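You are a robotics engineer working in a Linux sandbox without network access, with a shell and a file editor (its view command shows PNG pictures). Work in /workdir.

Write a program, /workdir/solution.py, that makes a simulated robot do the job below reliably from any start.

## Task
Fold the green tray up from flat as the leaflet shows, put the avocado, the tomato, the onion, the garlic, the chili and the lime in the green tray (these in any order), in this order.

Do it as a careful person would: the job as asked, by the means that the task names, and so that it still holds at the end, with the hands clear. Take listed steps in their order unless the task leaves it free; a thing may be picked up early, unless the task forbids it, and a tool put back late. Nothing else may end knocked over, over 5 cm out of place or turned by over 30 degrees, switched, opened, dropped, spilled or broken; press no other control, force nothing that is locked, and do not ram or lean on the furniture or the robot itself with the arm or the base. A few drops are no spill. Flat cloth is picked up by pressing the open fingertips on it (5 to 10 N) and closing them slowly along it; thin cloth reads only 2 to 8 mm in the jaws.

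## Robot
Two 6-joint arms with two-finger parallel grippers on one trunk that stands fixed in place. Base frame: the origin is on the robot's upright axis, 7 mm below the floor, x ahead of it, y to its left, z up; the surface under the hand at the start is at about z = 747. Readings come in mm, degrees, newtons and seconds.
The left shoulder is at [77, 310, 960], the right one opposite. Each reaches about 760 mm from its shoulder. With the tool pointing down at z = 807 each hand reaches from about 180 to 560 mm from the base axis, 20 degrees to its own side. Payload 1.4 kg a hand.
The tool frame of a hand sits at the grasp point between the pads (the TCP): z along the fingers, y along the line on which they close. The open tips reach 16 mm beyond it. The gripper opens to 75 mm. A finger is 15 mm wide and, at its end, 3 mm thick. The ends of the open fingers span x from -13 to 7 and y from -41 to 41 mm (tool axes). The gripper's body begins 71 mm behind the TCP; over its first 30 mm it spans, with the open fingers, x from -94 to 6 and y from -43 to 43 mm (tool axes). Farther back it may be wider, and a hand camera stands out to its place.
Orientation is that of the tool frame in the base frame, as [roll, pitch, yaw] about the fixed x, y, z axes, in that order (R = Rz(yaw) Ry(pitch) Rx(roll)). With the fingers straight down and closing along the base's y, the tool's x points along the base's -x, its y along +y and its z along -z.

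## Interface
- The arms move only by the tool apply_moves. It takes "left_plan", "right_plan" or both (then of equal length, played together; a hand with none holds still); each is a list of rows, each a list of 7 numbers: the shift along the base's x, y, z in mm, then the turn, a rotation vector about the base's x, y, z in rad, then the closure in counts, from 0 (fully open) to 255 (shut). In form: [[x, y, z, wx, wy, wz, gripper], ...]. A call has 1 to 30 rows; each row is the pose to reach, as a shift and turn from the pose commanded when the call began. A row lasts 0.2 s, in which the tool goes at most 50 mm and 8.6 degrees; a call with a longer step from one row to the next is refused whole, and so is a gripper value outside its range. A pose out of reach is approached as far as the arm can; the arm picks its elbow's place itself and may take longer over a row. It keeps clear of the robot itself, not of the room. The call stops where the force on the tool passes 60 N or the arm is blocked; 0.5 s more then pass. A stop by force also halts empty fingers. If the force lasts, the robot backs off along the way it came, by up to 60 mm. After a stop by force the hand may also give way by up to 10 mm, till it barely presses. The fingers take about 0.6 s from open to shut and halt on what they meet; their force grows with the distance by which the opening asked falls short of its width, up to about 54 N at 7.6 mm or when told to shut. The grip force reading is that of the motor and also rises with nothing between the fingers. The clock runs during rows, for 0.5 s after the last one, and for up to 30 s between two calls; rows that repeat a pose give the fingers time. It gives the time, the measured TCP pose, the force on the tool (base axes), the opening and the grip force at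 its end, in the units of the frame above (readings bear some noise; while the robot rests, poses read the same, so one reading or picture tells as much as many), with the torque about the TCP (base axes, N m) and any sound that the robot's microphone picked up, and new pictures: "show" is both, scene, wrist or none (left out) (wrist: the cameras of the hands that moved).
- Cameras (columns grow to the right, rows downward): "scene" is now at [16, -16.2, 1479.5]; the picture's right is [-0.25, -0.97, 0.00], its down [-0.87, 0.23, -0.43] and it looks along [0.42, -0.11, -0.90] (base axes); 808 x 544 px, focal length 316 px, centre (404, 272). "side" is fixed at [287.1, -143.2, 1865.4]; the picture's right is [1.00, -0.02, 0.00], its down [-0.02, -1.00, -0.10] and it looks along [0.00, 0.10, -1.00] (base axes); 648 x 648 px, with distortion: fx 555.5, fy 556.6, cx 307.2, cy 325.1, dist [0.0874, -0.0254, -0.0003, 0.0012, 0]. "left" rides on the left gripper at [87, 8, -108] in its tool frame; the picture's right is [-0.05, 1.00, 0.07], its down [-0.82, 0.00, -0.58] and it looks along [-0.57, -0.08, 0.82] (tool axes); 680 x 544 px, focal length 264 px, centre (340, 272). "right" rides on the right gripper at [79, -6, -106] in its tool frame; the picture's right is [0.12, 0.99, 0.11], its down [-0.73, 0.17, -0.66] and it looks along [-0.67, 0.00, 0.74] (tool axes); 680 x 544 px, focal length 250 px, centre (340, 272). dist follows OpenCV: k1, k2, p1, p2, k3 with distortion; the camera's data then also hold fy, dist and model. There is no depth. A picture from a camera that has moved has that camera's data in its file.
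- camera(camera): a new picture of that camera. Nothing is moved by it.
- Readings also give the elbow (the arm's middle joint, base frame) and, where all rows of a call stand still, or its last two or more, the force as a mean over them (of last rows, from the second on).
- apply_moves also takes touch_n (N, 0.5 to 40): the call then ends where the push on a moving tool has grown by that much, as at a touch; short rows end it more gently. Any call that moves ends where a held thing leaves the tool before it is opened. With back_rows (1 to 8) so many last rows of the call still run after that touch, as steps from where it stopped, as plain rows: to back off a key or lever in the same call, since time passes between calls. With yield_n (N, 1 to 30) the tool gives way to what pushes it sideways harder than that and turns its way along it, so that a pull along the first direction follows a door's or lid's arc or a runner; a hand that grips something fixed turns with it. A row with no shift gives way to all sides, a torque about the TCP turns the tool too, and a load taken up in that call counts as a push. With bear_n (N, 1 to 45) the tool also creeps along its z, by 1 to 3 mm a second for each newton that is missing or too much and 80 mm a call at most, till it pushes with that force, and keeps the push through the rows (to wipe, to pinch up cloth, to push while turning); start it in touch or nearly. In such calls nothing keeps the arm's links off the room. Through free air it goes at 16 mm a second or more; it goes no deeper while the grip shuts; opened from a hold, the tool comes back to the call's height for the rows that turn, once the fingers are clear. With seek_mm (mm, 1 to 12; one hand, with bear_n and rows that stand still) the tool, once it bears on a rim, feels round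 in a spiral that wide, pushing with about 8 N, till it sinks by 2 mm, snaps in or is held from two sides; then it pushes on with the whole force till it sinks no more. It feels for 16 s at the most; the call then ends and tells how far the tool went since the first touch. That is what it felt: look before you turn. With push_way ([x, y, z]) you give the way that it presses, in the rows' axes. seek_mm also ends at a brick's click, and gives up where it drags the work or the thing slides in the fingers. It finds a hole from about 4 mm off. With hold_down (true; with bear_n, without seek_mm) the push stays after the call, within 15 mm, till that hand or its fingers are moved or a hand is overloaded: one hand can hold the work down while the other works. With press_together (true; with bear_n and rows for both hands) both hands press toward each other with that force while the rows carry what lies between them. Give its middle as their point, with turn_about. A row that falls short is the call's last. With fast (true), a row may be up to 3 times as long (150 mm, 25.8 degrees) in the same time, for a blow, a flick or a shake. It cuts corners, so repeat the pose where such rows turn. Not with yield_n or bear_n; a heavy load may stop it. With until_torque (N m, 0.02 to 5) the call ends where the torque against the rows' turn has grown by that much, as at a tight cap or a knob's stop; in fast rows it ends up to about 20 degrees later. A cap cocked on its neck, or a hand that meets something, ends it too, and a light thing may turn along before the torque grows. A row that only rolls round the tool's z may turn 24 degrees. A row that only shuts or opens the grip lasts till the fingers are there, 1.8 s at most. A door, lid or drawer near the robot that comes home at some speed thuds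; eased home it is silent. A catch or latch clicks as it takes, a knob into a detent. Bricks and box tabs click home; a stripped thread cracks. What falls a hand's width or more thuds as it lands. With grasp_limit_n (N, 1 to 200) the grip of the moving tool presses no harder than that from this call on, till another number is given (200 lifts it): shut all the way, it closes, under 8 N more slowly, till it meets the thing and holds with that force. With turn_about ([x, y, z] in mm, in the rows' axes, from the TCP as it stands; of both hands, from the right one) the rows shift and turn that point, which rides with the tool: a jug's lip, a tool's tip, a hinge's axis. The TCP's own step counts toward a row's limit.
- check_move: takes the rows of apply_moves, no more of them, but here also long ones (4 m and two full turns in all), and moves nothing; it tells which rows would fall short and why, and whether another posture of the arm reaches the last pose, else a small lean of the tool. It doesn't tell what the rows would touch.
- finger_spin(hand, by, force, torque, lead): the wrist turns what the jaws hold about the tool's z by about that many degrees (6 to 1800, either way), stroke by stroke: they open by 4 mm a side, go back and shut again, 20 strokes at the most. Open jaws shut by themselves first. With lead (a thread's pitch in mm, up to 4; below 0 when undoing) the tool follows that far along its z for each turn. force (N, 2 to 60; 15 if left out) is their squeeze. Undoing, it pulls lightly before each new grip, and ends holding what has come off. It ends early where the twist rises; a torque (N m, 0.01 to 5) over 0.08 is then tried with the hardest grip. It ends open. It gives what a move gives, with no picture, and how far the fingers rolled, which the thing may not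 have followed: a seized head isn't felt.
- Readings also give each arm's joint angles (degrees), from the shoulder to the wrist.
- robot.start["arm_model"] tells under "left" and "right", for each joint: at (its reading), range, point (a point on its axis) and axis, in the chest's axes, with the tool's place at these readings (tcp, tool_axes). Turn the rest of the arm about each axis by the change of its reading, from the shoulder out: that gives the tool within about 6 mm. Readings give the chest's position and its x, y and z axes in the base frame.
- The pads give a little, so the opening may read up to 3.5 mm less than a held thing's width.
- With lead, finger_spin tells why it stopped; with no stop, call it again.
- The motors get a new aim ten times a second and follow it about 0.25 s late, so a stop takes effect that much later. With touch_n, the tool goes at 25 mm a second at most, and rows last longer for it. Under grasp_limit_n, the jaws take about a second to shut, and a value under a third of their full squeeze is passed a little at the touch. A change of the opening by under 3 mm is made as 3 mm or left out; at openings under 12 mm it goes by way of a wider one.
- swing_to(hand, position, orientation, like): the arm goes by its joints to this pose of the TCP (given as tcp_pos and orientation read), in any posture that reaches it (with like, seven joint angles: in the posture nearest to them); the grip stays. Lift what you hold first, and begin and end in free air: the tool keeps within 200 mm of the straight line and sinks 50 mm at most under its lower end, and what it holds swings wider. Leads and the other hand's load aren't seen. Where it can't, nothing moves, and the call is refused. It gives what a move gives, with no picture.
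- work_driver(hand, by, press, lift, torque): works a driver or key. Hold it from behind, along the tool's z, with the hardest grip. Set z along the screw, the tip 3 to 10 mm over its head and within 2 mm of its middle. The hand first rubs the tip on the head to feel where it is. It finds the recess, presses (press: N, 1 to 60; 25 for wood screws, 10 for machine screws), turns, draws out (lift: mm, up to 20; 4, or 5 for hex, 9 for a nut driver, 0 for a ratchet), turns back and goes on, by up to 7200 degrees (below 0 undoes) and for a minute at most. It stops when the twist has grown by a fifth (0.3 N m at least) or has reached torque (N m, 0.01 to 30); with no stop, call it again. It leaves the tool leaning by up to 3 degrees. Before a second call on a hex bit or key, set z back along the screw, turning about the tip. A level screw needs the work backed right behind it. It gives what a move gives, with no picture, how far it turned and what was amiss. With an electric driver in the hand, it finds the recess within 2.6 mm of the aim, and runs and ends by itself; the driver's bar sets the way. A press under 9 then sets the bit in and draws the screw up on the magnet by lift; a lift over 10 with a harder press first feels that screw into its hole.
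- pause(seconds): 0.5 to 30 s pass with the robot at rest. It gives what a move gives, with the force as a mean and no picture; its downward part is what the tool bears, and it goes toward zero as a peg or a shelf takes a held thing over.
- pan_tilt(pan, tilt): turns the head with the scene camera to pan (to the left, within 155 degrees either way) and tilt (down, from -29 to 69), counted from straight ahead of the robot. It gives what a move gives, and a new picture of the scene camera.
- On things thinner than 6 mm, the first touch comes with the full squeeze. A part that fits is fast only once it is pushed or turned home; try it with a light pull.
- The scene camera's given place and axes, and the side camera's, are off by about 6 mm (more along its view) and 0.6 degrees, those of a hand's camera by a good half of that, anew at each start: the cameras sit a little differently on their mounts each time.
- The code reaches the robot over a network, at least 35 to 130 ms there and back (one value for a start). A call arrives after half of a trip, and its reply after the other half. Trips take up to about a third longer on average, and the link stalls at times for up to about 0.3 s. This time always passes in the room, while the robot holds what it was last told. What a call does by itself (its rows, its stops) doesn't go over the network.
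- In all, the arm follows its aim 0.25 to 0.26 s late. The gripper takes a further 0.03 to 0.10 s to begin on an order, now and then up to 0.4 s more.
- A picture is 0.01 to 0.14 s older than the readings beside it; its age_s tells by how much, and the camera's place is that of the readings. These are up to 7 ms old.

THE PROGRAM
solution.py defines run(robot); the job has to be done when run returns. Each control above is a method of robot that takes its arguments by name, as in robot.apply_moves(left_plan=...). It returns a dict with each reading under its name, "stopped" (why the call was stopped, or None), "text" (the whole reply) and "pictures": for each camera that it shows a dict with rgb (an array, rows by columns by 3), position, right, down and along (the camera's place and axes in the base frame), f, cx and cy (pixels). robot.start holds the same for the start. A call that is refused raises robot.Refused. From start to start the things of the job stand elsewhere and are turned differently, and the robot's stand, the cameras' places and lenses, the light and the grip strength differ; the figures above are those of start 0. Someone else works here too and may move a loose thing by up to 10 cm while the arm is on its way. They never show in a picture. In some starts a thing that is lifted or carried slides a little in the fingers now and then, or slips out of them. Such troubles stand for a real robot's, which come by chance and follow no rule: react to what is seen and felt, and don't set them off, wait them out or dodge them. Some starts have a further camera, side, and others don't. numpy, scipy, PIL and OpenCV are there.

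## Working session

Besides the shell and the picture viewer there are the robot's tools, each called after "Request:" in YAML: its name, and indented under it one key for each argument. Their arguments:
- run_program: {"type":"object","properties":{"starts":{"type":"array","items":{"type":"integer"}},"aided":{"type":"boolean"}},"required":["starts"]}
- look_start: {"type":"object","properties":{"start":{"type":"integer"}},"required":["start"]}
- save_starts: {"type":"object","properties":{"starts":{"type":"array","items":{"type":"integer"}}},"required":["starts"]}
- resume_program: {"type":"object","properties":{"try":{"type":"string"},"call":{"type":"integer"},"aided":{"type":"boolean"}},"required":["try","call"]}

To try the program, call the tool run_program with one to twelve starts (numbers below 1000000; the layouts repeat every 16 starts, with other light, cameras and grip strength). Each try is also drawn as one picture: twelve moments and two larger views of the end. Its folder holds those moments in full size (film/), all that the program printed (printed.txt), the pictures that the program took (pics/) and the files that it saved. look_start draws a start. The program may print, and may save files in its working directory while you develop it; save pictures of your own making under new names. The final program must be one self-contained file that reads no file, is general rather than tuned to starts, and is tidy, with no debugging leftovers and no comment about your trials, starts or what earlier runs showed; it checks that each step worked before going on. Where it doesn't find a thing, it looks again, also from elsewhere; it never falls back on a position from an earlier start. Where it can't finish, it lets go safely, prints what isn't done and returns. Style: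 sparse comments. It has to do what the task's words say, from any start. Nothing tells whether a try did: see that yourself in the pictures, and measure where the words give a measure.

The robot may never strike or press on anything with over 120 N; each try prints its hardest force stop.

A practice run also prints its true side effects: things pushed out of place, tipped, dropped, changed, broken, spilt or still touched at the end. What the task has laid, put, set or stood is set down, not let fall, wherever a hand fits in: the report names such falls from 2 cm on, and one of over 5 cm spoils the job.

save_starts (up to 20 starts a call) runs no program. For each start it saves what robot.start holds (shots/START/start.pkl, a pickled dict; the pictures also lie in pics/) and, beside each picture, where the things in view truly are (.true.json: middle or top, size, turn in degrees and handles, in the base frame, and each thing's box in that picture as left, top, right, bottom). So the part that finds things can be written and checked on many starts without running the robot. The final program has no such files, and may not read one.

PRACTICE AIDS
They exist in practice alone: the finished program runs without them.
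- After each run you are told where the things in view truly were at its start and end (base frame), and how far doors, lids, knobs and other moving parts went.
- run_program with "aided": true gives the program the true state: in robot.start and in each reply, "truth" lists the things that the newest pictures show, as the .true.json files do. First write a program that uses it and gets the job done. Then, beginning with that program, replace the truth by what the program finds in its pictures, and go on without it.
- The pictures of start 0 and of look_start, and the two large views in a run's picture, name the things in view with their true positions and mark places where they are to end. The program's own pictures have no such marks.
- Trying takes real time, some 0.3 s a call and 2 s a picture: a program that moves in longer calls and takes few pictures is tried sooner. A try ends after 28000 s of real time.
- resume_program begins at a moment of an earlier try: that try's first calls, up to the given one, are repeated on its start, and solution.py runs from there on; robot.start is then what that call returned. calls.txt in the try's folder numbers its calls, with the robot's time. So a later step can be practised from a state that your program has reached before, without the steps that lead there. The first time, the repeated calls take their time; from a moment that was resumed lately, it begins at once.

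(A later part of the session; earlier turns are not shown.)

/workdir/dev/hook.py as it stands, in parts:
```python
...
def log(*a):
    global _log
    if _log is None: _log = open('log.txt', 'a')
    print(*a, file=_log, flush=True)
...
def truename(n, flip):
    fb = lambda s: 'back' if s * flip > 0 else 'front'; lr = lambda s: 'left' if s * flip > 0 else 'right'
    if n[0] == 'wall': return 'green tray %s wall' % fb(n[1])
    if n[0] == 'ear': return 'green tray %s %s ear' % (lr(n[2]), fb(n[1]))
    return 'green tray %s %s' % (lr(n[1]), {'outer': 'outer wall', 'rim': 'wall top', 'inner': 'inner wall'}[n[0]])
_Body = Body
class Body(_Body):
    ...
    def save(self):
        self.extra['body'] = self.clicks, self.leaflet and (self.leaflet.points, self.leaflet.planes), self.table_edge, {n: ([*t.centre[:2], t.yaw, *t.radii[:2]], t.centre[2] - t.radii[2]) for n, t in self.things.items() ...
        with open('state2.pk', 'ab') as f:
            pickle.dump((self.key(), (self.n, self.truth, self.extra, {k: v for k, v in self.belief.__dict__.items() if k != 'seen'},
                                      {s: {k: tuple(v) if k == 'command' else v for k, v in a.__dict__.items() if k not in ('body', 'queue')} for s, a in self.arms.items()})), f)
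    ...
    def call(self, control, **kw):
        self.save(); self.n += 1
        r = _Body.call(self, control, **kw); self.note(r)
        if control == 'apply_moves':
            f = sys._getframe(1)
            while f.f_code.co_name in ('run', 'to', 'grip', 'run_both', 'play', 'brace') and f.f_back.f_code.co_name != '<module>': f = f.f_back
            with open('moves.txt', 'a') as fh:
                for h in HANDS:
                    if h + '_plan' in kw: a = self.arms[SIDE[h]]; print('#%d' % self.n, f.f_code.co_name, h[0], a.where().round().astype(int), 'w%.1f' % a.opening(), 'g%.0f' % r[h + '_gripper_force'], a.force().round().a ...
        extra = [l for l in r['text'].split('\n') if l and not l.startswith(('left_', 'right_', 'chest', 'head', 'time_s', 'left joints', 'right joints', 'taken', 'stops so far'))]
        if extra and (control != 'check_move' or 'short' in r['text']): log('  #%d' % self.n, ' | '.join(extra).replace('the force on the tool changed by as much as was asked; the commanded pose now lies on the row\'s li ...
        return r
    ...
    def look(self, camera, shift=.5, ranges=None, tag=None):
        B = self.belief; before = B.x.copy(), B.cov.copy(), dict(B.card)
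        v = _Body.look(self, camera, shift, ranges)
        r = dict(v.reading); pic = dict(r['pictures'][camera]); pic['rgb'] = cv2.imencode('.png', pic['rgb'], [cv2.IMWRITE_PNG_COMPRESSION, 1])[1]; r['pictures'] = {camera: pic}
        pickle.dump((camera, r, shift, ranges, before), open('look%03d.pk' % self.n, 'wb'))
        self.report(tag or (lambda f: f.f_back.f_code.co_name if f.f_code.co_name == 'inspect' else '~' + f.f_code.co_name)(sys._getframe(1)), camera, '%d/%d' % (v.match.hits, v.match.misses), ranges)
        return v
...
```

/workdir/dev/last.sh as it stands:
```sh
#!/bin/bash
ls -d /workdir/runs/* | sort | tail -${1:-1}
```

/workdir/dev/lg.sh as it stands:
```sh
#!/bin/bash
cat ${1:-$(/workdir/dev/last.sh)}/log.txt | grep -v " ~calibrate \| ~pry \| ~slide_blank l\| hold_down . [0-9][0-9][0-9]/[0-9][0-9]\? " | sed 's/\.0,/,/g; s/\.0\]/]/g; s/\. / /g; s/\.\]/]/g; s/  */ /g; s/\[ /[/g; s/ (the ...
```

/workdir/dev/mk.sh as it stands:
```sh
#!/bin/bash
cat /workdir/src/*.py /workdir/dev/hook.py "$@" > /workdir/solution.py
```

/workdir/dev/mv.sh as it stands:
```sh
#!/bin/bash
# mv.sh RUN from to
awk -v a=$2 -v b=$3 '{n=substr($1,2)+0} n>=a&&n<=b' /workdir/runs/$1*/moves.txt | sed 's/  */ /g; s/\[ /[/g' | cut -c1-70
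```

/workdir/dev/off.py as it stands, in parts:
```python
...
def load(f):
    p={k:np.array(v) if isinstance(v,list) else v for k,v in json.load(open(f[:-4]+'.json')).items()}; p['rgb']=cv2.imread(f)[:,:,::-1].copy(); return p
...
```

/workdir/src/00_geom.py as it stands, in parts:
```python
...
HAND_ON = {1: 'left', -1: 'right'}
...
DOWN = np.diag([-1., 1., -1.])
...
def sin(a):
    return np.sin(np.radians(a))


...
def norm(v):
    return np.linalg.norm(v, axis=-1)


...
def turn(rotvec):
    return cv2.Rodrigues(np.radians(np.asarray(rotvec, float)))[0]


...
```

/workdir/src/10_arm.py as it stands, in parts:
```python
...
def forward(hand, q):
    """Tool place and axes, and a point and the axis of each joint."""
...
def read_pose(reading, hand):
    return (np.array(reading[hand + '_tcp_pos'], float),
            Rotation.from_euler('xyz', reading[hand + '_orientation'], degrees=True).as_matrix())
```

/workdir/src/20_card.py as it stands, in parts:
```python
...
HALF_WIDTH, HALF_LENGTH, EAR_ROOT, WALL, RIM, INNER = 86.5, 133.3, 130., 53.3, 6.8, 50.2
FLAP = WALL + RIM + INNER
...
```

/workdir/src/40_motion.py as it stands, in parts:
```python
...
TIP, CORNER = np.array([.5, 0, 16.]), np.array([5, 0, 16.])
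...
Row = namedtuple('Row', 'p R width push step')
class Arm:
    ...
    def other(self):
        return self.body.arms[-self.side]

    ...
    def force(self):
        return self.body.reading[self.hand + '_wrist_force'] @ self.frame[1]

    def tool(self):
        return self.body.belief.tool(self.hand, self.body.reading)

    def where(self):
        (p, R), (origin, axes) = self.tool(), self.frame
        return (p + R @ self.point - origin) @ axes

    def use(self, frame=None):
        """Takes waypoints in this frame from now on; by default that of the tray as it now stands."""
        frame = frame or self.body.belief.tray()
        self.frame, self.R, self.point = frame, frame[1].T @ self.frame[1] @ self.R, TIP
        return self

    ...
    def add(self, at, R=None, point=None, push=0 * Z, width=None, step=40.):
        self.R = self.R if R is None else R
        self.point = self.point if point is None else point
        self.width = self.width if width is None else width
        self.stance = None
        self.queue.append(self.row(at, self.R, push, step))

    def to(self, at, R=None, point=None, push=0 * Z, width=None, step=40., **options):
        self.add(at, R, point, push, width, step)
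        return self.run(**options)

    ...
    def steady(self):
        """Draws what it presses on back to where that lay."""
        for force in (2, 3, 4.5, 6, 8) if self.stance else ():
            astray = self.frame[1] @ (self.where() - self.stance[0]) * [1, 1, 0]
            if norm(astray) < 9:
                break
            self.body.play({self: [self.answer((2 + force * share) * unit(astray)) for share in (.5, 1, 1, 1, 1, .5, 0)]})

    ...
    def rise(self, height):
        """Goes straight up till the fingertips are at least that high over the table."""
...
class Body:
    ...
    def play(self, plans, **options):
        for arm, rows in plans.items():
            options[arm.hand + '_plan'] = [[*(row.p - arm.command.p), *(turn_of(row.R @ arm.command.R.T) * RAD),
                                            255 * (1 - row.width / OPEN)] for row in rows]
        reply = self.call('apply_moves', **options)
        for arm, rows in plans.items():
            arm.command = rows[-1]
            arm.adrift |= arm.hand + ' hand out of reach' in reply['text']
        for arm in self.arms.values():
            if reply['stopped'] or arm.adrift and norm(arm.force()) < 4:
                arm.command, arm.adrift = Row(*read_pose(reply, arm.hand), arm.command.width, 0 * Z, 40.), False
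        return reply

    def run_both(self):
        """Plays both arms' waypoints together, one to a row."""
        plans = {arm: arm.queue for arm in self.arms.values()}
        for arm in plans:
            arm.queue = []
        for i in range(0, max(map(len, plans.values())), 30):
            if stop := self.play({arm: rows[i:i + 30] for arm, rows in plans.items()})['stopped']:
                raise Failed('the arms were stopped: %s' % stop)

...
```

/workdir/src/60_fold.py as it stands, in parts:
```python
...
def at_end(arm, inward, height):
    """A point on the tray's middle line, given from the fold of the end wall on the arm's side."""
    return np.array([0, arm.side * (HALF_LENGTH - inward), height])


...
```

Request:
run_program:
  starts: [7,14,11]
  aided: true

```text
start 7: the program ran to its end; ended at 519 s after 295 calls; force stops 0; side effects: none; picture: runs/073_start7/film.png
truly, at the start (base frame, mm): green tray middle [497.0, -57.0, 742.0], turned -93.0 degrees; avocado middle [633.0, 425.0, 768.0], turned -23.0 degrees; green tray inside top [501.0, -58.0, 743.0], turned -93.0 degrees; tomato middle [533.0, -403.0, 761.0], turned -107.0 degrees; onion middle [358.0, -442.0, 767.0], turned -68.0 degrees; garlic middle [367.0, -357.0, 762.0], turned -166.0 degrees; chili middle [453.0, 284.0, 751.0], turned 117.0 degrees; lime middle [572.0, 285.0, 763.0], turned 24.0 degrees; green tray right front ear middle [376.0, -220.0, 742.0], turned to 0.0 degrees (shut 90.0, open 0.0); green tray front wall middle [384.0, -51.0, 742.0], turned to 0.0 degrees (shut 90.0, open 0.0); green tray right outer wall middle [488.0, -217.0, 742.0], turned to 0.0 degrees (shut 90.0, open 0.0); green tray right wall top middle [486.0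, -247.0, 742.0], turned to 0.0 degrees (shut 90.0, open 0.0); green tray right inner wall middle [484.0, -276.0, 742.0], turned to 0.0 degrees (shut 90.0, open 0.0); green tray left front ear middle [395.0, 118.0, 742.0], turned to 0.0 degrees (shut 90.0, open 0.0); green tray right back ear middle [599.0, -233.0, 742.0], turned to 0.0 degrees (shut 90.0, open 0.0); green tray left outer wall middle [506.0, 102.0, 742.0], turned to 0.0 degrees (shut 90.0, open 0.0)
truly, at the end (base frame, mm): green tray middle [388.0, -52.0, 742.0], turned -94.0 degrees; avocado middle [633.0, 425.0, 768.0], turned -23.0 degrees; green tray inside top [392.0, -52.0, 743.0], turned -94.0 degrees; tomato middle [533.0, -403.0, 761.0], turned -107.0 degrees; onion middle [358.0, -442.0, 767.0], turned -68.0 degrees; garlic middle [367.0, -357.0, 762.0], turned -166.0 degrees; chili middle [453.0, 284.0, 751.0], turned 117.0 degrees; lime middle [572.0, 285.0, 763.0], turned 24.0 degrees; green tray right inner wall middle [372.0, -271.0, 742.0], turned to 0.0 degrees (shut 90.0, open 0.0); green tray right wall top middle [374.0, -241.0, 742.0], turned to 0.0 degrees (shut 90.0, open 0.0); green tray right front ear middle [326.0, -192.0, 769.0], turned to 68.9 degrees (shut 90.0, open 0.0); green tray right outer wall middle [376.0, -211.0, 742.0], turned to 0.0 degrees (shut 90.0, open 0.0); green tray right back ear middle [429.0, -199.0, 769.0], turned to 68.7 degrees (shut 90.0, open 0.0); green tray left front ear middle [348.0, 81.0, 770.0], turned to 89.7 degrees (shut 90.0, open 0.0); green tray left wall top middle [397.0, 78.0, 795.0], turned to 78.7 degrees (shut 90.0, open 0.0)
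truly, parts that move: green tray right front ear turns from 90 (shut) to 0 (open) degrees: 0 at the start, -16.3 to 85.1 on the way, 68.9 at the end; green tray front wall turns from 90 (shut) to 0 (open) degrees: 0 at the start, 0 to 142 on the way, 86 at the end; green tray right outer wall turns from 90 (shut) to 0 (open) degrees: 0 at the start, 0 to 0.2 on the way, 0 at the end; green tray right wall top turns from 90 (shut) to 0 (open) degrees: 0 at the start, -0.1 to 0 on the way, 0 at the end; green tray right inner wall turns from 90 (shut) to 0 (open) degrees: 0 at the start, 0 to 0.1 on the way, 0 at the end; green tray left front ear turns from 90 (shut) to 0 (open) degrees: 0 at the start, -16.3 to 105.9 on the way, 89.7 at the end; green tray right back ear turns from 90 (shut) to 0 (open) degrees: 0 at the start, -25.5 to 85.9 on the way, 68.7 at the end; green tray left outer wall turns from 90 (shut) to 0 (open) degrees: 0 at the start, 0 to 92.5 on the way, 89.6 at the end
the tray does not look as it should

start 14: the program ran to its end; ended at 622 s after 382 calls; force stops 0; side effects: none; picture: runs/073_start14/film.png
truly, at the start (base frame, mm): green tray middle [386.0, 158.0, 740.0], turned -77.0 degrees; avocado middle [454.0, 430.0, 767.0], turned -67.0 degrees; green tray inside top [390.0, 159.0, 742.0], turned -77.0 degrees; tomato middle [542.0, -159.0, 759.0], turned -47.0 degrees; onion middle [663.0, -125.0, 767.0], turned -133.0 degrees; garlic middle [289.0, -248.0, 760.0], turned -166.0 degrees; chili middle [280.0, 477.0, 749.0], turned 175.0 degrees; lime middle [375.0, 521.0, 761.0], turned 5.0 degrees; green tray left outer wall middle [349.0, 314.0, 740.0], turned to 0.0 degrees (shut 90.0, open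 0.0); green tray left wall top middle [342.0, 343.0, 740.0], turned to 0.0 degrees (shut 90.0, open 0.0); green tray left inner wall middle [335.0, 371.0, 740.0], turned to 0.0 degrees (shut 90.0, open 0.0); green tray left front ear middle [238.0, 297.0, 740.0], turned to 0.0 degrees (shut 90.0, open 0.0); green tray left back ear middle [456.0, 349.0, 740.0], turned to 0.0 degrees (shut 90.0, open 0.0); green tray front wall middle [276.0, 132.0, 740.0], turned to 0.0 degrees (shut 90.0, open 0.0); green tray back wall middle [496.0, 184.0, 740.0], turned to 0.0 degrees (shut 90.0, open 0.0); green tray right outer wall middle [423.0, 3.0, 740.0], turned to 0.0 degrees (shut 90.0, open 0.0)
truly, at the end (base frame, mm): green tray middle [379.0, 89.0, 740.0], turned -81.0 degrees; avocado middle [454.0, 430.0, 767.0], turned -67.0 degrees; green tray inside top [383.0, 90.0, 742.0], turned -81.0 degrees; tomato middle [542.0, -159.0, 759.0], turned -47.0 degrees; onion middle [663.0, -125.0, 767.0], turned -133.0 degrees; garlic middle [289.0, -248.0, 760.0], turned -166.0 degrees; chili middle [280.0, 477.0, 749.0], turned 175.0 degrees; lime middle [375.0, 521.0, 761.0], turned 5.0 degrees; green tray left inner wall middle [346.0, 306.0, 740.0], turned to -0.0 degrees (shut 90.0, open 0.0); green tray left wall top middle [351.0, 277.0, 740.0], turned to -0.2 degrees (shut 90.0, open 0.0); green tray left front ear middle [304.0, 228.0, 767.0], turned to 61.0 degrees (shut 90.0, open 0.0); green tray left back ear middle [411.0, 248.0, 767.0], turned to 55.9 degrees (shut 90.0, open 0.0); green tray left outer wall middle [355.0, 247.0, 740.0], turned to 0.1 degrees (shut 90.0, open 0.0); green tray front wall middle [293.0, 76.0, 767.0], turned to 87.8 degrees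 (shut 90.0, open 0.0); green tray back wall middle [466.0, 102.0, 767.0], turned to 87.8 degrees (shut 90.0, open 0.0)
truly, parts that move: green tray left outer wall turns from 90 (shut) to 0 (open) degrees: 0 at the start, 0 to 0.1 on the way, 0.1 at the end; green tray left wall top turns from 90 (shut) to 0 (open) degrees: 0 at the start, -0.2 to 0.4 on the way, -0.2 at the end; green tray left inner wall turns from 90 (shut) to 0 (open) degrees: 0 at the start, 0 to 0.6 on the way, -0 at the end; green tray left front ear turns from 90 (shut) to 0 (open) degrees: 0 at the start, -16.1 to 78.6 on the way, 61 at the end; green tray left back ear turns from 90 (shut) to 0 (open) degrees: 0 at the start, -21.9 to 83.2 on the way, 55.9 at the end; green tray front wall turns from 90 (shut) to 0 (open) degrees: 0 at the start, 0 to 142 on the way, 87.8 at the end; green tray back wall turns from 90 (shut) to 0 (open) degrees: 0 at the start, 0 to 144.1 on the way, 87.8 at the end; green tray right outer wall turns from 90 (shut) to 0 (open) degrees: 0 at the start, 0 to 92 on the way, 89.5 at the end
an end flap would not come up

start 11: the program ran to its end; ended at 467 s after 265 calls; force stops 1, the hardest at 62 N; side effects: none; picture: runs/073_start11/film.png
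truly, at the start (base frame, mm): green tray middle [491.0, -193.0, 741.0], turned -112.0 degrees; avocado middle [617.0, 340.0, 766.0], turned -32.0 degrees; green tray inside top [495.0, -195.0, 743.0], turned -112.0 degrees; tomato middle [658.0, -465.0, 759.0], turned -143.0 degrees; onion middle [430.0, -574.0, 765.0], turned -21.0 degrees; garlic middle [320.0, -458.0, 761.0], turned -77.0 degrees; chili middle [595.0, 117.0, 750.0], turned -97.0 degrees; lime middle [513.0, 175.0, 763.0], turned -7.0 degrees; green tray right front ear middle [323.0, -307.0, 741.0], turned to 0.0 degrees (shut 90.0, open 0.0); green tray front wall middle [386.0, -150.0, 741.0], turned to 0.0 degrees (shut 90.0, open 0.0); green tray right outer wall middle [430.0, -341.0, 741.0], turned to 0.0 degrees (shut 90.0, open 0.0); green tray right wall top middle [419.0, -369.0, 741.0], turned to 0.0 degrees (shut 90.0, open 0.0); green tray right inner wall middle [407.0, -396.0, 741.0], turned to 0.0 degrees (shut 90.0, open 0.0); green tray right back ear middle [530.0, -392.0, 741.0], turned to 0.0 degrees (shut 90.0, open 0.0); green tray left front ear middle [452.0, 6.0, 741.0], turned to 0.0 degrees (shut 90.0, open 0.0); green tray back wall middle [595.0, -236.0, 741.0], turned to 0.0 degrees (shut 90.0, open 0.0)
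truly, at the end (base frame, mm): green tray middle [392.0, -129.0, 741.0], turned -89.0 degrees; avocado middle [617.0, 340.0, 766.0], turned -32.0 degrees; green tray inside top [396.0, -129.0, 743.0], turned -89.0 degrees; tomato middle [658.0, -465.0, 759.0], turned -143.0 degrees; onion middle [430.0, -574.0, 765.0], turned -21.0 degrees; garlic middle [320.0, -458.0, 761.0], turned -77.0 degrees; chili middle [595.0, 117.0, 750.0], turned -97.0 degrees; lime middle [513.0, 175.0, 763.0], turned -7.0 degrees; green tray right inner wall middle [395.0, -348.0, 741.0], turned to 0.0 degrees (shut 90.0, open 0.0); green tray right front ear middle [341.0, -275.0, 770.0], turned to 66.3 degrees (shut 90.0, open 0.0); green tray right wall top middle [395.0, -319.0, 741.0], turned to 0.0 degrees (shut 90.0, open 0.0); green tray right outer wall middle [394.0, -289.0, 741.0], turned to 0.0 degrees (shut 90.0, open 0.0); green tray right back ear middle [445.0, -270.0, 769.0], turned to 71.6 degrees (shut 90.0, open 0.0); green tray front wall middle [303.0, -130.0, 768.0], turned to 84.8 degrees (shut 90.0, open 0.0); green tray back wall middle [481.0, -127.0, 768.0], turned to 85.7 degrees (shut 90.0, open 0.0)
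truly, parts that move: green tray right front ear turns from 90 (shut) to 0 (open) degrees: 0 at the start, -18.2 to 87.1 on the way, 66.3 at the end; green tray front wall turns from 90 (shut) to 0 (open) degrees: 0 at the start, 0 to 142.7 on the way, 84.8 at the end; green tray right outer wall turns from 90 (shut) to 0 (open) degrees: 0 at the start, 0 to 0 on the way, 0 at the end; green tray right wall top turns from 90 (shut) to 0 (open) degrees: 0 at the start, -0.1 to 0.1 on the way, 0 at the end; green tray right inner wall turns from 90 (shut) to 0 (open) degrees: 0 at the start, 0 to 0.1 on the way, 0 at the end; green tray right back ear turns from 90 (shut) to 0 (open) degrees: 0 at the start, -22.6 to 86.3 on the way, 71.6 at the end; green tray left front ear turns from 90 (shut) to 0 (open) degrees: 0 at the start, -18.2 to 90.1 on the way, 83.5 at the end; green tray back wall turns from 90 (shut) to 0 (open) degrees: 0 at the start, 0 to 144.4 on the way, 85.7 at the end
the left arm was stopped: stopped in row 10 (left hand): the force on the tool passed its limit at 62 N (the readings are from after the stop); the commanded pose is now the measured one
```

```bash
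cd /workdir; for r in $(dev/last.sh 3); do echo == $r; dev/lg.sh $r 90 | sed 's/ T\[[-0-9 ]*\]//; s/ w[0-9][0-9] / /' | grep -v "survey\|plan\|slide_blank\| held " | tr '\n' ';' ; echo; done
```

```text
== /workdir/runs/073_start11
 #11 left OOR the arm can't take that pose from this posture; short by 6.0 mm and 4.0 degrees);#76 rock r tip[-140 10 0] F[-10 1 0];#78 rock r F(3) tip[-136 7 -1] F[-9 1 -2];#80 rock r F(5) tip[-131 6 0] F[-8 1 -2];#82 rock r tip[-129 5 0] F[-8 0 -2];#84 top r F(63) tip[-105 5 40] F[-10 -2 6];#88 raise_wall r 351/13 F31;#95 rock r F(66) tip[-102 13 27] F[-9 -1 2];#97 top r F(87) tip[-88 7 41] F[-8 0 -2];#101 raise_wall r 350/13 F44;#110 crease_wall r 366/15 F86 lf-20 rf-7(-7);#127 rock r tip[141 10 4] F[13 -1 8];#129 rock r B(3) tip[140 10 3] F[11 0 6];#131 rock r tip[137 9 3] F[8 -2 8];#133 rock r B(4) tip[137 10 3] F[8 -1 8];#135 top r B(51) tip[106 -3 42] F[11 -4 1];#139 raise_wall r 47/256 B42;#149 raise_wall r 341/17 B22(22);#164 rock r B(26) tip[133 7 12] F[14 -1 5];#166 top r B(85) tip[90 7 40] F[9 0 -3];#170 raise_wall r 327/12 B40;#179 crease_wall r 364/4 B86 lb-20 rb-10(-9);#192 tuck_ears r 354/2 rb-10 rf-7;#198 fold_ear r 304/5 rb71(72);#204 fold_ear r 249/16 rf66(66);#215 tuck_ears l 343/2 lb-10 lf-7;#221 fold_ear l 293/3 lb72(72);#227 fold_ear l 249/2 lf69(68);#234 rock l tip[3 244 1] F[-1 8 6];#236 rock l Li(4) tip[5 242 2] F[2 7 5];#238 rock l Li(-0) tip[2 240 1] F[1 5 5];#240 rock l tip[4 241 2] F[2 5 7];#242 top l Lt(13) tip[4 181 79] F[-2 2 0];#246 start_flap l 189/15 Lo-1 Lt14(13); #260 stopped in row 10 (left hand):  62 N;FAILED the left arm was stopped: stopped in row 10 (left hand):  62 N;
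== /workdir/runs/073_start14
 #71 left OOR  the other arm; short by 34.0 mm and 6.0 degrees); #72 left OOR  the other arm; short by 32.0 mm and 2.0 degrees);#77 rock l tip[-142 -6 1] F[-15 3 6];#79 rock l F(4) tip[-140 -9 0] F[-12 -2 1];#81 rock l tip[-139 -8 0] F[-13 1 4];#83 rock l F(5) tip[-137 -10 1] F[-10 -1 1];#85 top l F(83) tip[-89 -6 41] F[-6 2 3];#89 raise_wall l 316/21 F39;#98 crease_wall l 333/10 F85 lf-5(-4) rf-20;#115 rock l tip[142 11 2] F[10 1 7];#117 rock l B(4) tip[141 10 1] F[10 -1 5];#119 rock l tip[140 10 2] F[10 0 5];#121 rock l B(5) tip[141 9 3] F[11 -3 5];#123 top l B(70) tip[94 19 43] F[8 0 1];#127 raise_wall l 300/10 B32;#134 rock l B(64) tip[98 21 18] F[7 0 0];#136 top l B(88) tip[92 21 39] F[10 0 -4];#140 raise_wall l 291/11 B42;#149 crease_wall l 319/4 B86 lb-10(-9) rb-20;#162 tuck_ears l 314/1 lb-10 lf-5;#168 fold_ear l 283/1 lb56(56);#174 fold_ear l 250/5 lf61(61);#185 tuck_ears r 352/3 rb-9 rf-5;#191 fold_ear r 308/2 rb69(70);#197 fold_ear r 269/5 rf69(69);#204 rock r tip[3 -243 2] F[1 -8 7];#206 rock r tip[4 -242 2] F[2 -7 5];#208 rock r tip[3 -240 2] F[1 -5 6];#210 rock r tip[3 -241 3] F[2 -5 6];#212 top r Rt(5) tip[3 -181 78] F[3 1 -2];#216 start_flap r 213/14 Ro-1(0) Rt5(5);#223 rock r Rt(2) Ri(-2) tip[1 -244 1] F[-1 -9 4];#225 rock r tip[5 -242 3] F[3 -7 5];#227 rock r Rt(4) tip[4 -241 3] F[2 -6 6];#229 rock r tip[4 -241 3] F[2 -6 8];#231 top r rb(71) rf(71) Ro(29) Rt(34) Ri(12) tip[1 -192 75] F[-3 -3 0];#235 start_flap r 227/20 B83 rb70(70) F82 rf68(69) Ro9 Rt19(14) Ri0(1);#260 close_end r 152/34 rb88 rf88(90) Ro88(90) Rt23(78) Ri60(101); #264 heard: click, click;#270 close_end r 201/0 B87 rb90(90) F87 rf90 Ro87(90) Rt90(92) Ri90(88);#281 tuck_ears l 260/5 lb56(56) lf61(61);#288 rock l tip[-7 253 2] F[2 9 23];#290 rock l tip[-7 253 0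] F[-2 9 31];#292 rock l tip[-8 253 -1] F[-2 11 33];#294 rock l tip[-8 253 -1] F[-4 12 37];#296 top l tip[-7 187 69] F[1 0 -2];#300 start_flap l 185/13 Lo-2 Lt3(-0);#307 rock l tip[-6 254 2] F[5 11 22];#309 rock l tip[-7 252 0] F[-2 10 32];#311 rock l tip[-9 251 -1] F[-3 9 34];#313 rock l tip[-10 251 -1] F[-4 12 35];#315 top l tip[-7 188 70] F[2 1 0];#319 start_flap l 187/12 Lo-1 Lt3(0);#326 rock l tip[-5 250 2] F[5 9 22];#328 rock l tip[-8 250 0] F[-3 8 32];#330 rock l tip[-9 249 -1] F[-2 10 32];#332 rock l tip[-10 249 -1] F[-4 13 32];#334 top l tip[-8 187 69] F[0 0 -3];#338 start_flap l 184/13 Lo-1 Lt2(0);#345 rock l tip[-6 252 2] F[4 9 23];#347 rock l tip[-6 251 0] F[-2 7 32];#349 rock l tip[-7 251 -1] F[-3 10 31];#351 rock l tip[-11 251 -2] F[-6 12 32];#353 top l tip[-7 187 69] F[-1 1 0];#357 start_flap l 189/12 Lo-1 Lt2(-0);#364 rock l tip[-7 251 2] F[3 11 23];#366 rock l tip[-7 251 0] F[-1 9 32];#368 rock l tip[-9 251 -1] F[-3 14 34];#370 rock l tip[-10 251 -1] F[-5 16 40];#372 top l tip[-7 187 69] F[-1 1 -2];#376 start_flap l 185/12 Lo-1 Lt2(-0);FAILED an end flap would not come up;
== /workdir/runs/073_start7
 #88 right OOR  the other arm; short by 24.0 mm and 4.0 degrees);#94 rock r tip[-143 -10 0] F[-16 -2 1];#96 rock r F(4) tip[-139 -6 0] F[-12 5 0];#98 rock r tip[-136 -8 0] F[-9 3 -3];#100 rock r F(7) tip[-135 -9 1] F[-9 2 -1];#102 top r F(87) tip[-85 -9 43] F[-6 -1 2];#106 raise_wall r 342/12 F42;#115 crease_wall r 356/6 F85 lf-20 rf-5(-5);#132 rock r tip[144 -52 3] F[15 3 8];#134 rock r B(4) tip[143 -53 2] F[15 3 6];#136 rock r tip[140 -52 2] F[11 3 6];#138 rock r B(5) tip[139 -53 3] F[9 0 7];#140 top r B(77) tip[93 -58 45] F[8 1 2];#144 raise_wall r 330/13 B36(37);#153 crease_wall r 333/2 B87(86) lb-20 rb-12(-11);#166 tuck_ears r 338/3 rb-12 rf-5;#172 fold_ear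 r 291/2 rb69(69);#178 fold_ear r 245/5 rf69(69);#189 tuck_ears l 330/3 lb-13 lf-6;#195 fold_ear l 279/1 lb71(71);#201 fold_ear l 237/3 lf70(70);#208 rock l tip[1 245 1] F[-1 11 5];#210 rock l tip[4 243 1] F[2 6 4];#212 rock l tip[2 242 2] F[2 5 6];#214 rock l tip[2 243 2] F[1 6 6];#216 top l Lt(4) tip[3 182 77] F[-1 -1 0];#220 start_flap l 186/16 Lo-3(0) Lt7(4);#227 rock l Lt(2) Li(-2) tip[2 244 2] F[2 8 9];#229 rock l tip[4 242 2] F[2 7 7];#231 rock l Lt(4) tip[0 241 0] F[-1 7 3];#233 rock l tip[2 241 1] F[1 5 5];#235 top l lb(75) Lo(41) Lt(20) Li(10) lf(74) tip[2 188 75] F[-1 2 0];#239 start_flap l 122/94 lb71(71) Lo35 Lt8(8) Li0(1) lf70(70);#248 start_flap l 248/17 B80(79) Lo14(17) Lt14(8) F80(78);#277 close_end l 110/93 lb88 Lo50(90) Lt55(79) Li60(100) lf88(90);#286 close_end l 108/117 B81(86) lb88(90) Lo50(90) Lt55(79) Li60(100) F79(86) lf88(90);#292 close_end l 112/114 B84(86) lb88(90) Lo50(90) Lt55(79) Li60(100) F79(86) lf88(90);FAILED the tray does not look as it should;
```

```bash
cd /workdir && cat > dev/servo.py <<'E'
import sys,glob,numpy as np
exec(''.join(open('/workdir/src/'+f).read() for f in ('00_geom.py','10_arm.py')))
np.set_printoptions(precision=1,suppress=True,linewidth=200)
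d=np.loadtxt(glob.glob('/workdir/runs/%s*/servo.txt'%sys.argv[1])[0]); s=int(sys.argv[2]); h=HAND_ON[s]
for r in d[(d[:,1]==s)&(d[:,0]>=int(sys.argv[3]))&(d[:,0]<=int(sys.argv[4]))][::int(sys.argv[5]) if len(sys.argv)>5 else 1]:
    print(int(r[0]),r[2],r[9:15].round().astype(int),r[9:15]-r[3:9],(forward(h,r[9:15])[0]-forward(h,r[3:9])[0]).round().astype(int),r[15:].round().astype(int))
E
python3 dev/servo.py 073_start14 1 160 300 2 | sed 's/  */ /g'; dev/mv.sh 073_start11 247 262
```

```text
161 0.0 [ 7 7 123 44 77 -76] [-0.4 -0.4 0.4 -0.2 -0.2 -0.2] [-1 1 0] [1 0 0]
164 0.0 [ 7 25 121 26 72 -76] [-0.3 -0.1 0.2 -0.1 0.2 -0.1] [0 2 0] [-1 1 0]
166 0.0 [ 2 18 110 45 72 -80] [-0.1 0.1 0.1 -0.2 -0. 0.2] [ 0 1 -1] [-1 -1 -2]
169 0.0 [ 11 -17 150 38 72 -71] [ 0. -0.2 0.3 -0.3 0.2 0.4] [-1 0 -1] [-2 0 0]
171 0.0 [ 7 -3 138 38 72 -76] [-0.2 -0.2 0.4 0. 0.1 -0.3] [-1 1 -1] [ 0 -1 -2]
173 0.0 [ 8 7 123 43 77 -75] [-0.1 -0.4 0.7 -0.8 -0.1 0. ] [ 0 0 -1] [-2 -1 0]
180 0.0 [ 18 10 122 33 67 -63] [-0.2 -0.4 0.4 -0.2 0.1 -0.1] [0 2 1] [0 1 0]
182 0.0 [ 18 25 131 9 67 -62] [-0.1 -0.6 0.2 0.1 0.2 0.1] [0 1 2] [-1 1 6]
203 30.4 [ 18 26 131 9 67 -63] [-0.5 -1.4 -0.3 -1.6 -1.2 -0.1] [14 -5 10] [-1 4 28]
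207 30.4 [ 18 26 131 9 67 -63] [-0.5 -1.4 -0.4 -1.5 -1.2 -0.1] [14 -5 10] [-2 5 29]
211 30.2 [ 18 26 131 10 67 -63] [-0.4 -1.2 -0.6 -1.8 -2.2 -0.2] [15 -9 10] [ 0 3 28]
222 30.4 [ 18 26 131 9 67 -63] [-0.3 -1.4 -0.1 -1.9 -1. 0.1] [13 -5 9] [-1 4 28]
226 30.4 [ 18 26 131 9 67 -63] [-0.3 -1.4 -0.1 -1.9 -1. 0.1] [13 -5 9] [ 0 5 28]
230 30.2 [ 18 26 131 9 67 -63] [-0.4 -1.3 -0.4 -2.1 -2.1 -0.2] [15 -9 10] [-1 3 28]
237 30.1 [ 18 26 131 10 67 -63] [-0.2 -1.2 -0.6 -2.4 -2.9 -0.1] [ 16 -13 10] [ 0 1 26]
243 30.0 [ 18 26 131 10 68 -63] [-0. -0.9 -0.7 -3.3 -4.1 0.1] [ 17 -18 9] [-3 0 39]
247 30.0 [ 18 26 131 9 68 -62] [ 0.1 -0.8 -0.4 -3.8 -4.2 0.3] [ 17 -19 9] [-3 3 45]
272 0.0 [ 18 9 119 40 67 -63] [ 0.2 0.5 0.8 0.9 0.6 -0.3] [-8 3 -7] [ 1 0 -2]
280 0.0 [ 8 8 124 44 78 -74] [0.3 0.4 1.2 0.1 1.5 0.7] [-9 4 -7] [ 0 -1 1]
283 0.0 [ -6 33 115 37 88 -7] [-1.2 0.9 0.7 -0.2 -1.2 -1.2] [-8 3 -6] [0 1 1]
286 6.0 [ -5 36 115 34 88 -7] [-1.3 0.2 -0.2 3.6 -0.5 -1. ] [-15 4 3] [ 2 0 24]
289 8.1 [ -5 21 138 6 86 -6] [-2.2 0.4 -0.2 2.3 4.7 -4.2] [-10 27 -3] [-3 9 31]
293 8.1 [-15 20 141 2 74 -2] [-2.4 0.6 -0.5 1.6 4. -3.6] [-7 24 -6] [-6 12 37]
297 0.0 [-16 9 138 17 73 -4] [-2. 1.3 0.7 0.1 -1.9 -2.1] [-9 4 -8] [ 0 0 -2]
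299 0.0 [ 9 8 123 43 78 -73] [ 0.4 0.3 1.4 -0.2 1.2 0.5] [-8 3 -7] [-3 0 0]
#247 roll_over l [0 255 115] w0.0 g43 [0 0 0]
#248 roll_over l [0 165 74] w0.0 g44 [-2 4 0]
#248 roll_over r [-3 -85 2] w0.0 g34 [-1 -1 29]
#249 roll_over l [0 93 60] w50.0 g0 [-4 3 3]
#249 roll_over r [-2 -87 2] w0.0 g34 [0 -1 29]
#250 roll_over l [2 91 57] w49.6 g0 [2 -2 9]
#251 roll_over l [2 96 56] w45.2 g3 [1 1 18]
#252 roll_over l [1 104 55] w37.2 g6 [3 1 29]
#253 roll_over l [0 111 51] w29.2 g6 [4 0 32]
#254 roll_over l [0 108 51] w32.8 g0 [4 2 35]
#255 roll_over l [0 107 52] w32.8 g0 [4 3 48]
#256 lock_tabs l [-1 126 51] w32.8 g0 [2 5 45]
#257 lock_tabs l [1 132 53] w0.0 g43 [7 3 50]
#258 rock l [-1 129 52] w0.0 g43 [1 6 44]
#259 lock_tabs l [0 129 52] w0.0 g43 [2 5 44]
#260 rock l [1 127 57] w1.2 g8 [2 1 19]
#261 rise l [390 -3 860] w0.8 g0 [-4 3 0]
#262 park l [294 471 940] w0.8 g0 [-1 0 1]
```

```bash
cd /workdir && python3 dev/servo.py 073_start14 1 243 283 1 | sed 's/  */ /g'; python3 dev/servo.py 073_start14 1 360 400 2 | sed 's/  */ /g' | tail -4;  python3 dev/servo.py 073_start14 1 60 80 1 | sed 's/  */ /g'; sed -n '246,274p' runs/073_start14/calls.txt | cut -c1-110
```

```text
243 30.0 [ 18 26 131 10 68 -63] [-0. -0.9 -0.7 -3.3 -4.1 0.1] [ 17 -18 9] [-3 0 39]
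245 30.0 [ 18 26 131 10 68 -62] [-0. -0.7 -0.7 -3.3 -4.2 0.2] [ 17 -19 9] [-1 2 46]
247 30.0 [ 18 26 131 9 68 -62] [ 0.1 -0.8 -0.4 -3.8 -4.2 0.3] [ 17 -19 9] [-3 3 45]
271 0.0 [ 18 25 130 10 67 -63] [ 0.2 0.7 0. -0.4 0.5 -0.4] [ 0 0 -4] [ 0 2 10]
272 0.0 [ 18 9 119 40 67 -63] [ 0.2 0.5 0.8 0.9 0.6 -0.3] [-8 3 -7] [ 1 0 -2]
273 0.0 [-31 13 95 71 92 -33] [-1.3 0.7 1. 0. -0.3 -1.1] [-8 3 -8] [-2 -2 0]
280 0.0 [ 8 8 124 44 78 -74] [0.3 0.4 1.2 0.1 1.5 0.7] [-9 4 -7] [ 0 -1 1]
282 0.0 [ -6 25 111 48 88 -7] [-1.3 0.7 1.2 -0.3 -1.2 -1.2] [-8 3 -7] [-3 0 0]
283 0.0 [ -6 33 115 37 88 -7] [-1.2 0.9 0.7 -0.2 -1.2 -1.2] [-8 3 -6] [0 1 1]
371 5.5 [ -2 6 137 16 77 10] [-1.8 1. 1.2 -0.5 -2.7 -1.8] [-8 3 -8] [-1 1 -2]
374 0.0 [-17 1 135 27 73 -4] [-2. 0.9 1.2 -0. -1.6 -1.8] [-9 4 -8] [-1 0 -1]
377 0.0 [ 9 8 123 44 78 -73] [ 0.4 0.6 1.1 -0. 1.3 0.6] [-8 3 -7] [-1 1 -1]
379 0.0 [-31 13 95 71 92 -33] [-1.2 0.8 0.9 0.1 -0.3 -0.9] [-7 3 -7] [-3 -2 -1]
61 0.0 [ 9 32 85 61 91 7] [ 0. 0.4 -0.3 0.2 0.2 -0. ] [ 0 1 -1] [-1 0 -1]
62 0.0 [-30 12 94 72 92 -32] [-0. -0. 0.1 0. -0. 0.1] [0 0 0] [-1 -1 -2]
71 0.0 [ 52 21 111 48 95 -19] [0. 0. 0. 0. 0. 0.] [0 0 0] [-1 1 0]
72 0.0 [ 52 23 110 48 95 -19] [0. 0. 0. 0. 0. 0.] [0 0 0] [0 1 1]
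74 0.0 [ 56 36 110 35 95 -21] [-0.3 -0.3 0.6 -0.4 -0.1 0. ] [0 2 0] [-1 2 1]
75 6.0 [ 56 38 110 33 95 -21] [-0.1 -0.4 -0.1 1.1 0.4 0.1] [0 3 3] [-1 0 7]
76 13.6 [ 55 38 109 33 96 -23] [ 0.7 -0.2 0.8 7.7 -8.2 2.9] [-45 13 -5] [-16 1 6]
78 13.6 [ 50 24 131 7 88 -27] [ 0.6 0.2 0.4 8. -8.4 2.9] [-46 8 -14] [-12 -3 1]
80 13.6 [ 53 19 141 -8 90 -35] [ 0.5 0.1 0.2 6.7 -8.2 3.3] [-39 4 -18] [-13 0 4]
246 425.1 s apply_moves
247 426.7 s apply_moves
248 427.5 s apply_moves
249 428.9 s apply_moves
250 429.9 s apply_moves
251 430.7 s apply_moves
252 432.3 s apply_moves
253 435.3 s apply_moves
254 436.6 s apply_moves
255 439.6 s apply_moves
256 440.4 s apply_moves
257 441.4 s apply_moves
258 442.6 s apply_moves
259 445.6 s apply_moves
260 445.7 s camera
261 448.1 s apply_moves
262 449.3 s apply_moves
263 450.7 s apply_moves
264 451.9 s apply_moves
265 453.1 s apply_moves
266 454.7 s apply_moves
267 455.5 s apply_moves
268 456.3 s apply_moves
269 457.3 s apply_moves
270 457.4 s camera
271 461.1 s apply_moves
272 462.5 s apply_moves
273 465.4 s apply_moves
274 466.2 s apply_moves
```

```bash
cd /workdir && dev/mv.sh 073_start14 230 259; python3 - <<'E'
import pickle
for n in (235,260,270):
    c,r,*_=pickle.load(open('/workdir/runs/073_start14/look%03d.pk'%n,'rb')); print(n,r['left_wrist_force'],r['left_tcp_pos'],r['left_orientation'],[l for l in r['text'].split('\n') if not l.startswith(('left','right'))])
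with open('/workdir/runs/073_start14/state2.pk','rb') as f:
    try:
        while True:
            k,st=pickle.load(f)
            if 229<=st[0]<=249 or st[0] in (270,271): a=st[4][1]; print(st[0],a['command'][0].round(1),a['command'][3].round(1),k[1][:3])
    except EOFError: pass
E
```

```text
#230 pry l [-1 87 2] w0.0 g26 [-1 3 28]
#230 pry r [1 -192 75] w36.2 g1 [-3 -3 0]
#232 pry l [-1 88 2] w0.0 g26 [0 0 26]
#232 pry r [-1 -248 60] w36.0 g0 [-1 0 -2]
#233 rise r [416 -137 847] w36.0 g0 [0 0 -1]
#234 inspect r [0 -170 110] w36.0 g0 [-3 -1 -1]
#236 roll_over r [0 -253 116] w0.0 g39 [-2 -1 0]
#237 roll_over l [-2 87 2] w0.0 g26 [0 1 26]
#237 roll_over r [-1 -159 75] w0.0 g39 [-3 -2 0]
#238 roll_over l [0 88 2] w0.0 g26 [1 0 28]
#238 roll_over r [3 -91 61] w50.7 g1 [4 2 5]
#239 roll_over r [1 -91 58] w50.3 g0 [-1 -1 11]
#240 roll_over r [1 -95 42] w45.6 g0 [1 0 4]
#241 roll_over r [1 -98 36] w35.5 g0 [1 0 6]
#242 roll_over r [0 -104 29] w28.1 g2 [0 -1 2]
#243 roll_over l [-3 87 1] w0.0 g26 [-3 1 39]
#244 roll_over r [1 -105 26] w28.1 g3 [0 0 0]
#245 roll_over l [-1 86 1] w0.0 g26 [-1 2 46]
#246 roll_over r [1 -105 26] w28.1 g3 [0 0 0]
#247 roll_over l [-2 87 1] w0.0 g26 [-2 3 45]
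#248 roll_over r [1 -105 25] w28.1 g2 [-2 0 2]
#249 roll_over r [1 -101 21] w33.2 g1 [-1 0 2]
#250 roll_over r [1 -100 12] w33.2 g1 [1 1 3]
#251 lock_tabs r [0 -118 12] w33.2 g1 [1 1 3]
#252 lock_tabs r [-2 -125 12] w15.0 g38 [-4 -3 2]
#253 rock r [-1 -130 12] w8.5 g50 [-6 -1 0]
#254 lock_tabs r [0 -130 12] w9.0 g13 [-3 -1 1]
#255 rock r [-1 -130 8] w9.2 g10 [-3 -3 7]
#256 lock_tabs r [-1 -130 8] w9.2 g9 [-4 -2 3]
#257 lock_tabs r [1 -129 7] w40.1 g0 [1 1 0]
#258 lock_tabs r [0 -130 109] w40.1 g0 [0 0 -2]
#259 inspect r [0 -171 108] w40.1 g0 [2 1 0]
235 [-0.3, -0.8, 26.1] [358.8, 175.9, 754.7] [177.5, 26.0, 96.1] ['taken']
260 [-1.9, 2.7, 44.7] [357.1, 174.9, 751.8] [178.2, 25.8, 96.6] ['taken']
270 [-1.2, 3.8, 45.3] [357.2, 174.8, 751.8] [178.3, 25.9, 96.6] ['taken']
229 [347.9 178.1 746.5] [  0.8  -4.9 -30. ] [360, 173, 756]
230 [345.6 182.9 745.4] [  0.6  -3.5 -30. ] [360, 174, 755]
231 [345.6 182.9 745.4] [  0.6  -3.5 -30. ] [360, 174, 755]
232 [340.1 194.1 743.2] [  0.   0. -30.] [359, 176, 755]
233 [340.1 194.1 743.2] [  0.   0. -30.] [359, 176, 755]
234 [340.1 194.1 743.2] [  0.   0. -30.] [359, 176, 755]
235 [340.1 194.1 743.2] [  0.   0. -30.] [359, 176, 755]
236 [340.1 194.1 743.2] [  0.   0. -30.] [359, 176, 755]
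237 [343.3 187.7 744.4] [  0.3  -2.  -30. ] [359, 174, 755]
238 [340.1 194.1 743.2] [  0.   0. -30.] [359, 176, 755]
239 [340.1 194.1 743.2] [  0.   0. -30.] [359, 176, 755]
240 [340.1 194.1 743.2] [  0.   0. -30.] [359, 176, 755]
241 [340.1 194.1 743.2] [  0.   0. -30.] [359, 176, 755]
242 [365.2 171.8 760. ] [0. 0. 0.] [365, 172, 760]
243 [340.1 194.1 743.2] [  0.   0. -30.] [357, 176, 752]
244 [365.  171.5 759.4] [0. 0. 0.] [365, 172, 759]
245 [340.1 194.1 743.2] [  0.   0. -30.] [357, 176, 752]
246 [365.  171.6 758.9] [0. 0. 0.] [365, 172, 759]
247 [340.1 194.1 743.2] [  0.   0. -30.] [357, 175, 752]
248 [340.1 194.1 743.2] [  0.   0. -30.] [357, 175, 752]
249 [340.1 194.1 743.2] [  0.   0. -30.] [357, 175, 752]
270 [340.1 194.1 743.2] [  0.   0. -30.] [357, 175, 752]
271 [365.9 170.5 763.8] [0. 0. 0.] [366, 171, 760]
```

```bash
cd /workdir && python3 - <<'E'
s=open('src/40_motion.py').read()
a=s.index("        reply = self.call('apply_moves', **options)"); b=s.index("    def run_both")
s=s[:a]+'''        before, reply = self.reading, self.call('apply_moves', **options)
        for arm, rows in plans.items():
            arm.command = rows[-1]
        for arm in self.arms.values():
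            arm.adrift |= bool(reply['stopped']) or arm.hand + ' hand out of reach' in reply['text']
            if reply['stopped'] or arm.adrift and norm(arm.force()) < 4:
                arm.command = Row(*read_pose(before if arm.stance else reply, arm.hand), arm.command.width, 0 * Z, 40.)
                arm.adrift = arm.tool()[0][2] < self.belief.x[2] + 85
        return reply

'''+s[b:]
open('src/40_motion.py','w').write(s)
s=open('dev/hook.py').read()
s=s.replace("        if extra and (control","        if r.get('stopped') and not extra: extra = ['STOP ' + r['stopped'][:60]]\n        if extra and (control")
open('dev/hook.py','w').write(s)
E
ls runs/073_start11/film runs/073_start11/pics | tail -22 | tr '\n' ' '; python3 - <<'E'
from PIL import Image
im=Image.open('/workdir/runs/073_start11/film.png'); print(im.size)
w,h=im.size; im.crop((0,int(h*.55),w,h)).resize((1100,int(1100*h*.45/w))).save('/workdir/view/a.png')
E
```

```text
243_right.json 243_right.png 249_left.json 249_left.png 256_left.json 256_left.png 262_left.json 262_left.png 265_left.json 265_left.png 270_left.json 270_left.png 272_left.json 272_left.png 274_left.json 274_left.png 276_left.json 276_left.png 278_left.json 278_left.png 282_left.json 282_left.png (1280, 1000)
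```

View /workdir/view/a.png

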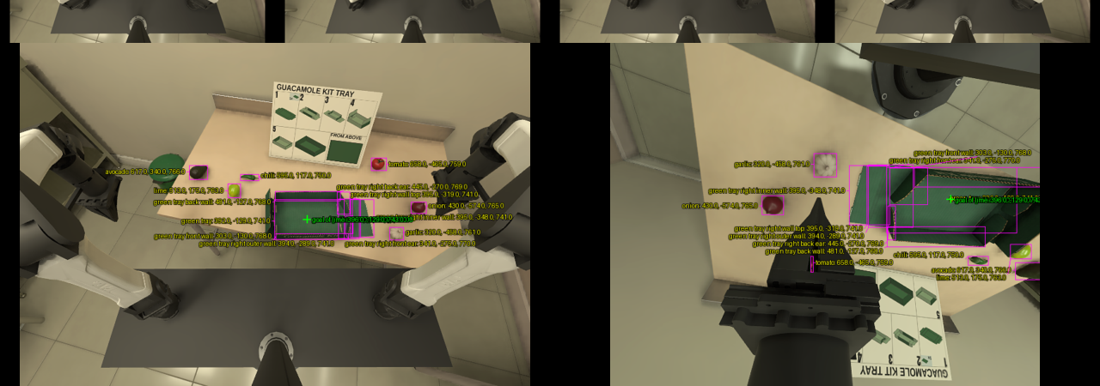

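```bash
cd /workdir && cat > dev/e37.py <<'E'
SRC,AT='073_start11',227
def trial(body, arm, squeeze, plan, width=36):
    sy=arm.side; out=sy*Y; fold=at_end(arm,0,0); tip_way=DOWN[:,0]
    def pose(gap, z, o, push=(0,0), step=40.):
        yaw,roll,tilt=o
        R = turn(yaw * np.cross(tip_way, out)) @ turn(roll * np.cross(Z, out)) @ turn(tilt * np.cross(Z, tip_way))
        arm.add(fold+(FLAP+gap)*out+z*Z, R@DOWN, CORNER+width/2*(out@DOWN), push[1]*Z-push[0]*out, width, step); return arm
    o=plan[0][1:]
    pose(10,22,o).run(); arm.other.steady(); _Body.look(body,arm.hand,2); arm.use()
    pose(7,8,o).run(); pose(7,0,o,(0,-6),5).run(); res=[]
    for z,*o in plan:
        pose(-z*z/200,z,o,(squeeze,2 if z else -4),6).run(); body.call('camera',camera=arm.hand)
        a=np.cumsum([body.now.get(truename((n,sy),1),{}).get('now',np.nan) for n in ('outer','rim','inner')])
        res.append('e%.1f t%.1f %s'%(sin(a)@[WALL,RIM,INNER],arm.where()[2],arm.force()[1:].round().astype(int)))
    log(squeeze,plan[0],plan[3],'|',' | '.join(res))
    pose(12,z,o,step=10).run()
def run(robot):
    body=Body(robot); arm=body.arms[1]
    arm.rise(90); arm.use().to(at_end(arm,-120,80),DOWN,width=36)
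    def P(yaw,t0,t1,t2,roll=16): return [(0,yaw,3,t0),(0,yaw,3,t1),(0,0,11,(t1+t2)/2),(0,0,roll,t2)]+[(z,0,roll,t2) for z in (8,16,24)]
    trial(body,arm,7,P(8,-5,15,18))
    trial(body,arm,9,P(8,-5,15,18))
    trial(body,arm,7,P(8,-5,20,28))
    trial(body,arm,7,P(14,-5,18,18))
E
dev/mk.sh dev/e37.py
```

```text
(no output)
```

Request:
resume_program:
  try: "073_start11"
  call: 227
  aided: true

```text
start 11: the program ran to its end; ended at 469 s after 77 calls; force stops 0; side effects: kit tray is still touched; picture: runs/074_start11/film.png
truly, at the start (base frame, mm): green tray middle [491.0, -193.0, 741.0], turned -112.0 degrees; avocado middle [617.0, 340.0, 766.0], turned -32.0 degrees; green tray inside top [495.0, -195.0, 743.0], turned -112.0 degrees; tomato middle [658.0, -465.0, 759.0], turned -143.0 degrees; onion middle [430.0, -574.0, 765.0], turned -21.0 degrees; garlic middle [320.0, -458.0, 761.0], turned -77.0 degrees; chili middle [595.0, 117.0, 750.0], turned -97.0 degrees; lime middle [513.0, 175.0, 763.0], turned -7.0 degrees; green tray right front ear middle [323.0, -307.0, 741.0], turned to 0.0 degrees (shut 90.0, open 0.0); green tray front wall middle [386.0, -150.0, 741.0], turned to 0.0 degrees (shut 90.0, open 0.0); green tray right outer wall middle [430.0, -341.0, 741.0], turned to 0.0 degrees (shut 90.0, open 0.0); green tray right wall top middle [419.0, -369.0, 741.0], turned to 0.0 degrees (shut 90.0, open 0.0); green tray right inner wall middle [407.0, -396.0, 741.0], turned to 0.0 degrees (shut 90.0, open 0.0); green tray right back ear middle [530.0, -392.0, 741.0], turned to 0.0 degrees (shut 90.0, open 0.0); green tray left front ear middle [452.0, 6.0, 741.0], turned to 0.0 degrees (shut 90.0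, open 0.0); green tray back wall middle [595.0, -236.0, 741.0], turned to 0.0 degrees (shut 90.0, open 0.0)
truly, at the end (base frame, mm): green tray middle [392.0, -129.0, 741.0], turned -89.0 degrees; avocado middle [617.0, 340.0, 766.0], turned -32.0 degrees; green tray inside top [396.0, -129.0, 743.0], turned -89.0 degrees; tomato middle [658.0, -465.0, 759.0], turned -143.0 degrees; onion middle [430.0, -574.0, 765.0], turned -21.0 degrees; garlic middle [320.0, -458.0, 761.0], turned -77.0 degrees; chili middle [595.0, 117.0, 750.0], turned -97.0 degrees; lime middle [513.0, 175.0, 763.0], turned -7.0 degrees; green tray left inner wall middle [390.0, 91.0, 742.0], turned to 0.5 degrees (shut 90.0, open 0.0); green tray left wall top middle [390.0, 61.0, 741.0], turned to 0.3 degrees (shut 90.0, open 0.0); green tray right outer wall middle [394.0, -289.0, 741.0], turned to 0.0 degrees (shut 90.0, open 0.0); green tray right back ear middle [445.0, -270.0, 769.0], turned to 71.7 degrees (shut 90.0, open 0.0); green tray right front ear middle [341.0, -275.0, 769.0], turned to 66.3 degrees (shut 90.0, open 0.0); green tray left outer wall middle [390.0, 31.0, 741.0], turned to 0.1 degrees (shut 90.0, open 0.0); green tray right wall top middle [395.0, -318.0, 741.0], turned to 0.0 degrees (shut 90.0, open 0.0); green tray left front ear middle [338.0, 15.0, 769.0], turned to 68.5 degrees (shut 90.0, open 0.0)
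truly, parts that move: green tray right front ear turns from 90 (shut) to 0 (open) degrees: 0 at the start, -18.2 to 87.1 on the way, 66.3 at the end; green tray front wall turns from 90 (shut) to 0 (open) degrees: 0 at the start, 0 to 142.7 on the way, 85.3 at the end; green tray right outer wall turns from 90 (shut) to 0 (open) degrees: 0 at the start, 0 to 0 on the way, 0 at the end; green tray right wall top turns from 90 (shut) to 0 (open) degrees: 0 at the start, -0.1 to 0.1 on the way, 0 at the end; green tray right inner wall turns from 90 (shut) to 0 (open) degrees: 0 at the start, 0 to 0.1 on the way, 0.1 at the end; green tray right back ear turns from 90 (shut) to 0 (open) degrees: 0 at the start, -22.6 to 86.3 on the way, 71.7 at the end; green tray left front ear turns from 90 (shut) to 0 (open) degrees: 0 at the start, -18.2 to 86.4 on the way, 68.5 at the end; green tray back wall turns from 90 (shut) to 0 (open) degrees: 0 at the start, 0 to 144.4 on the way, 85.7 at the end
```

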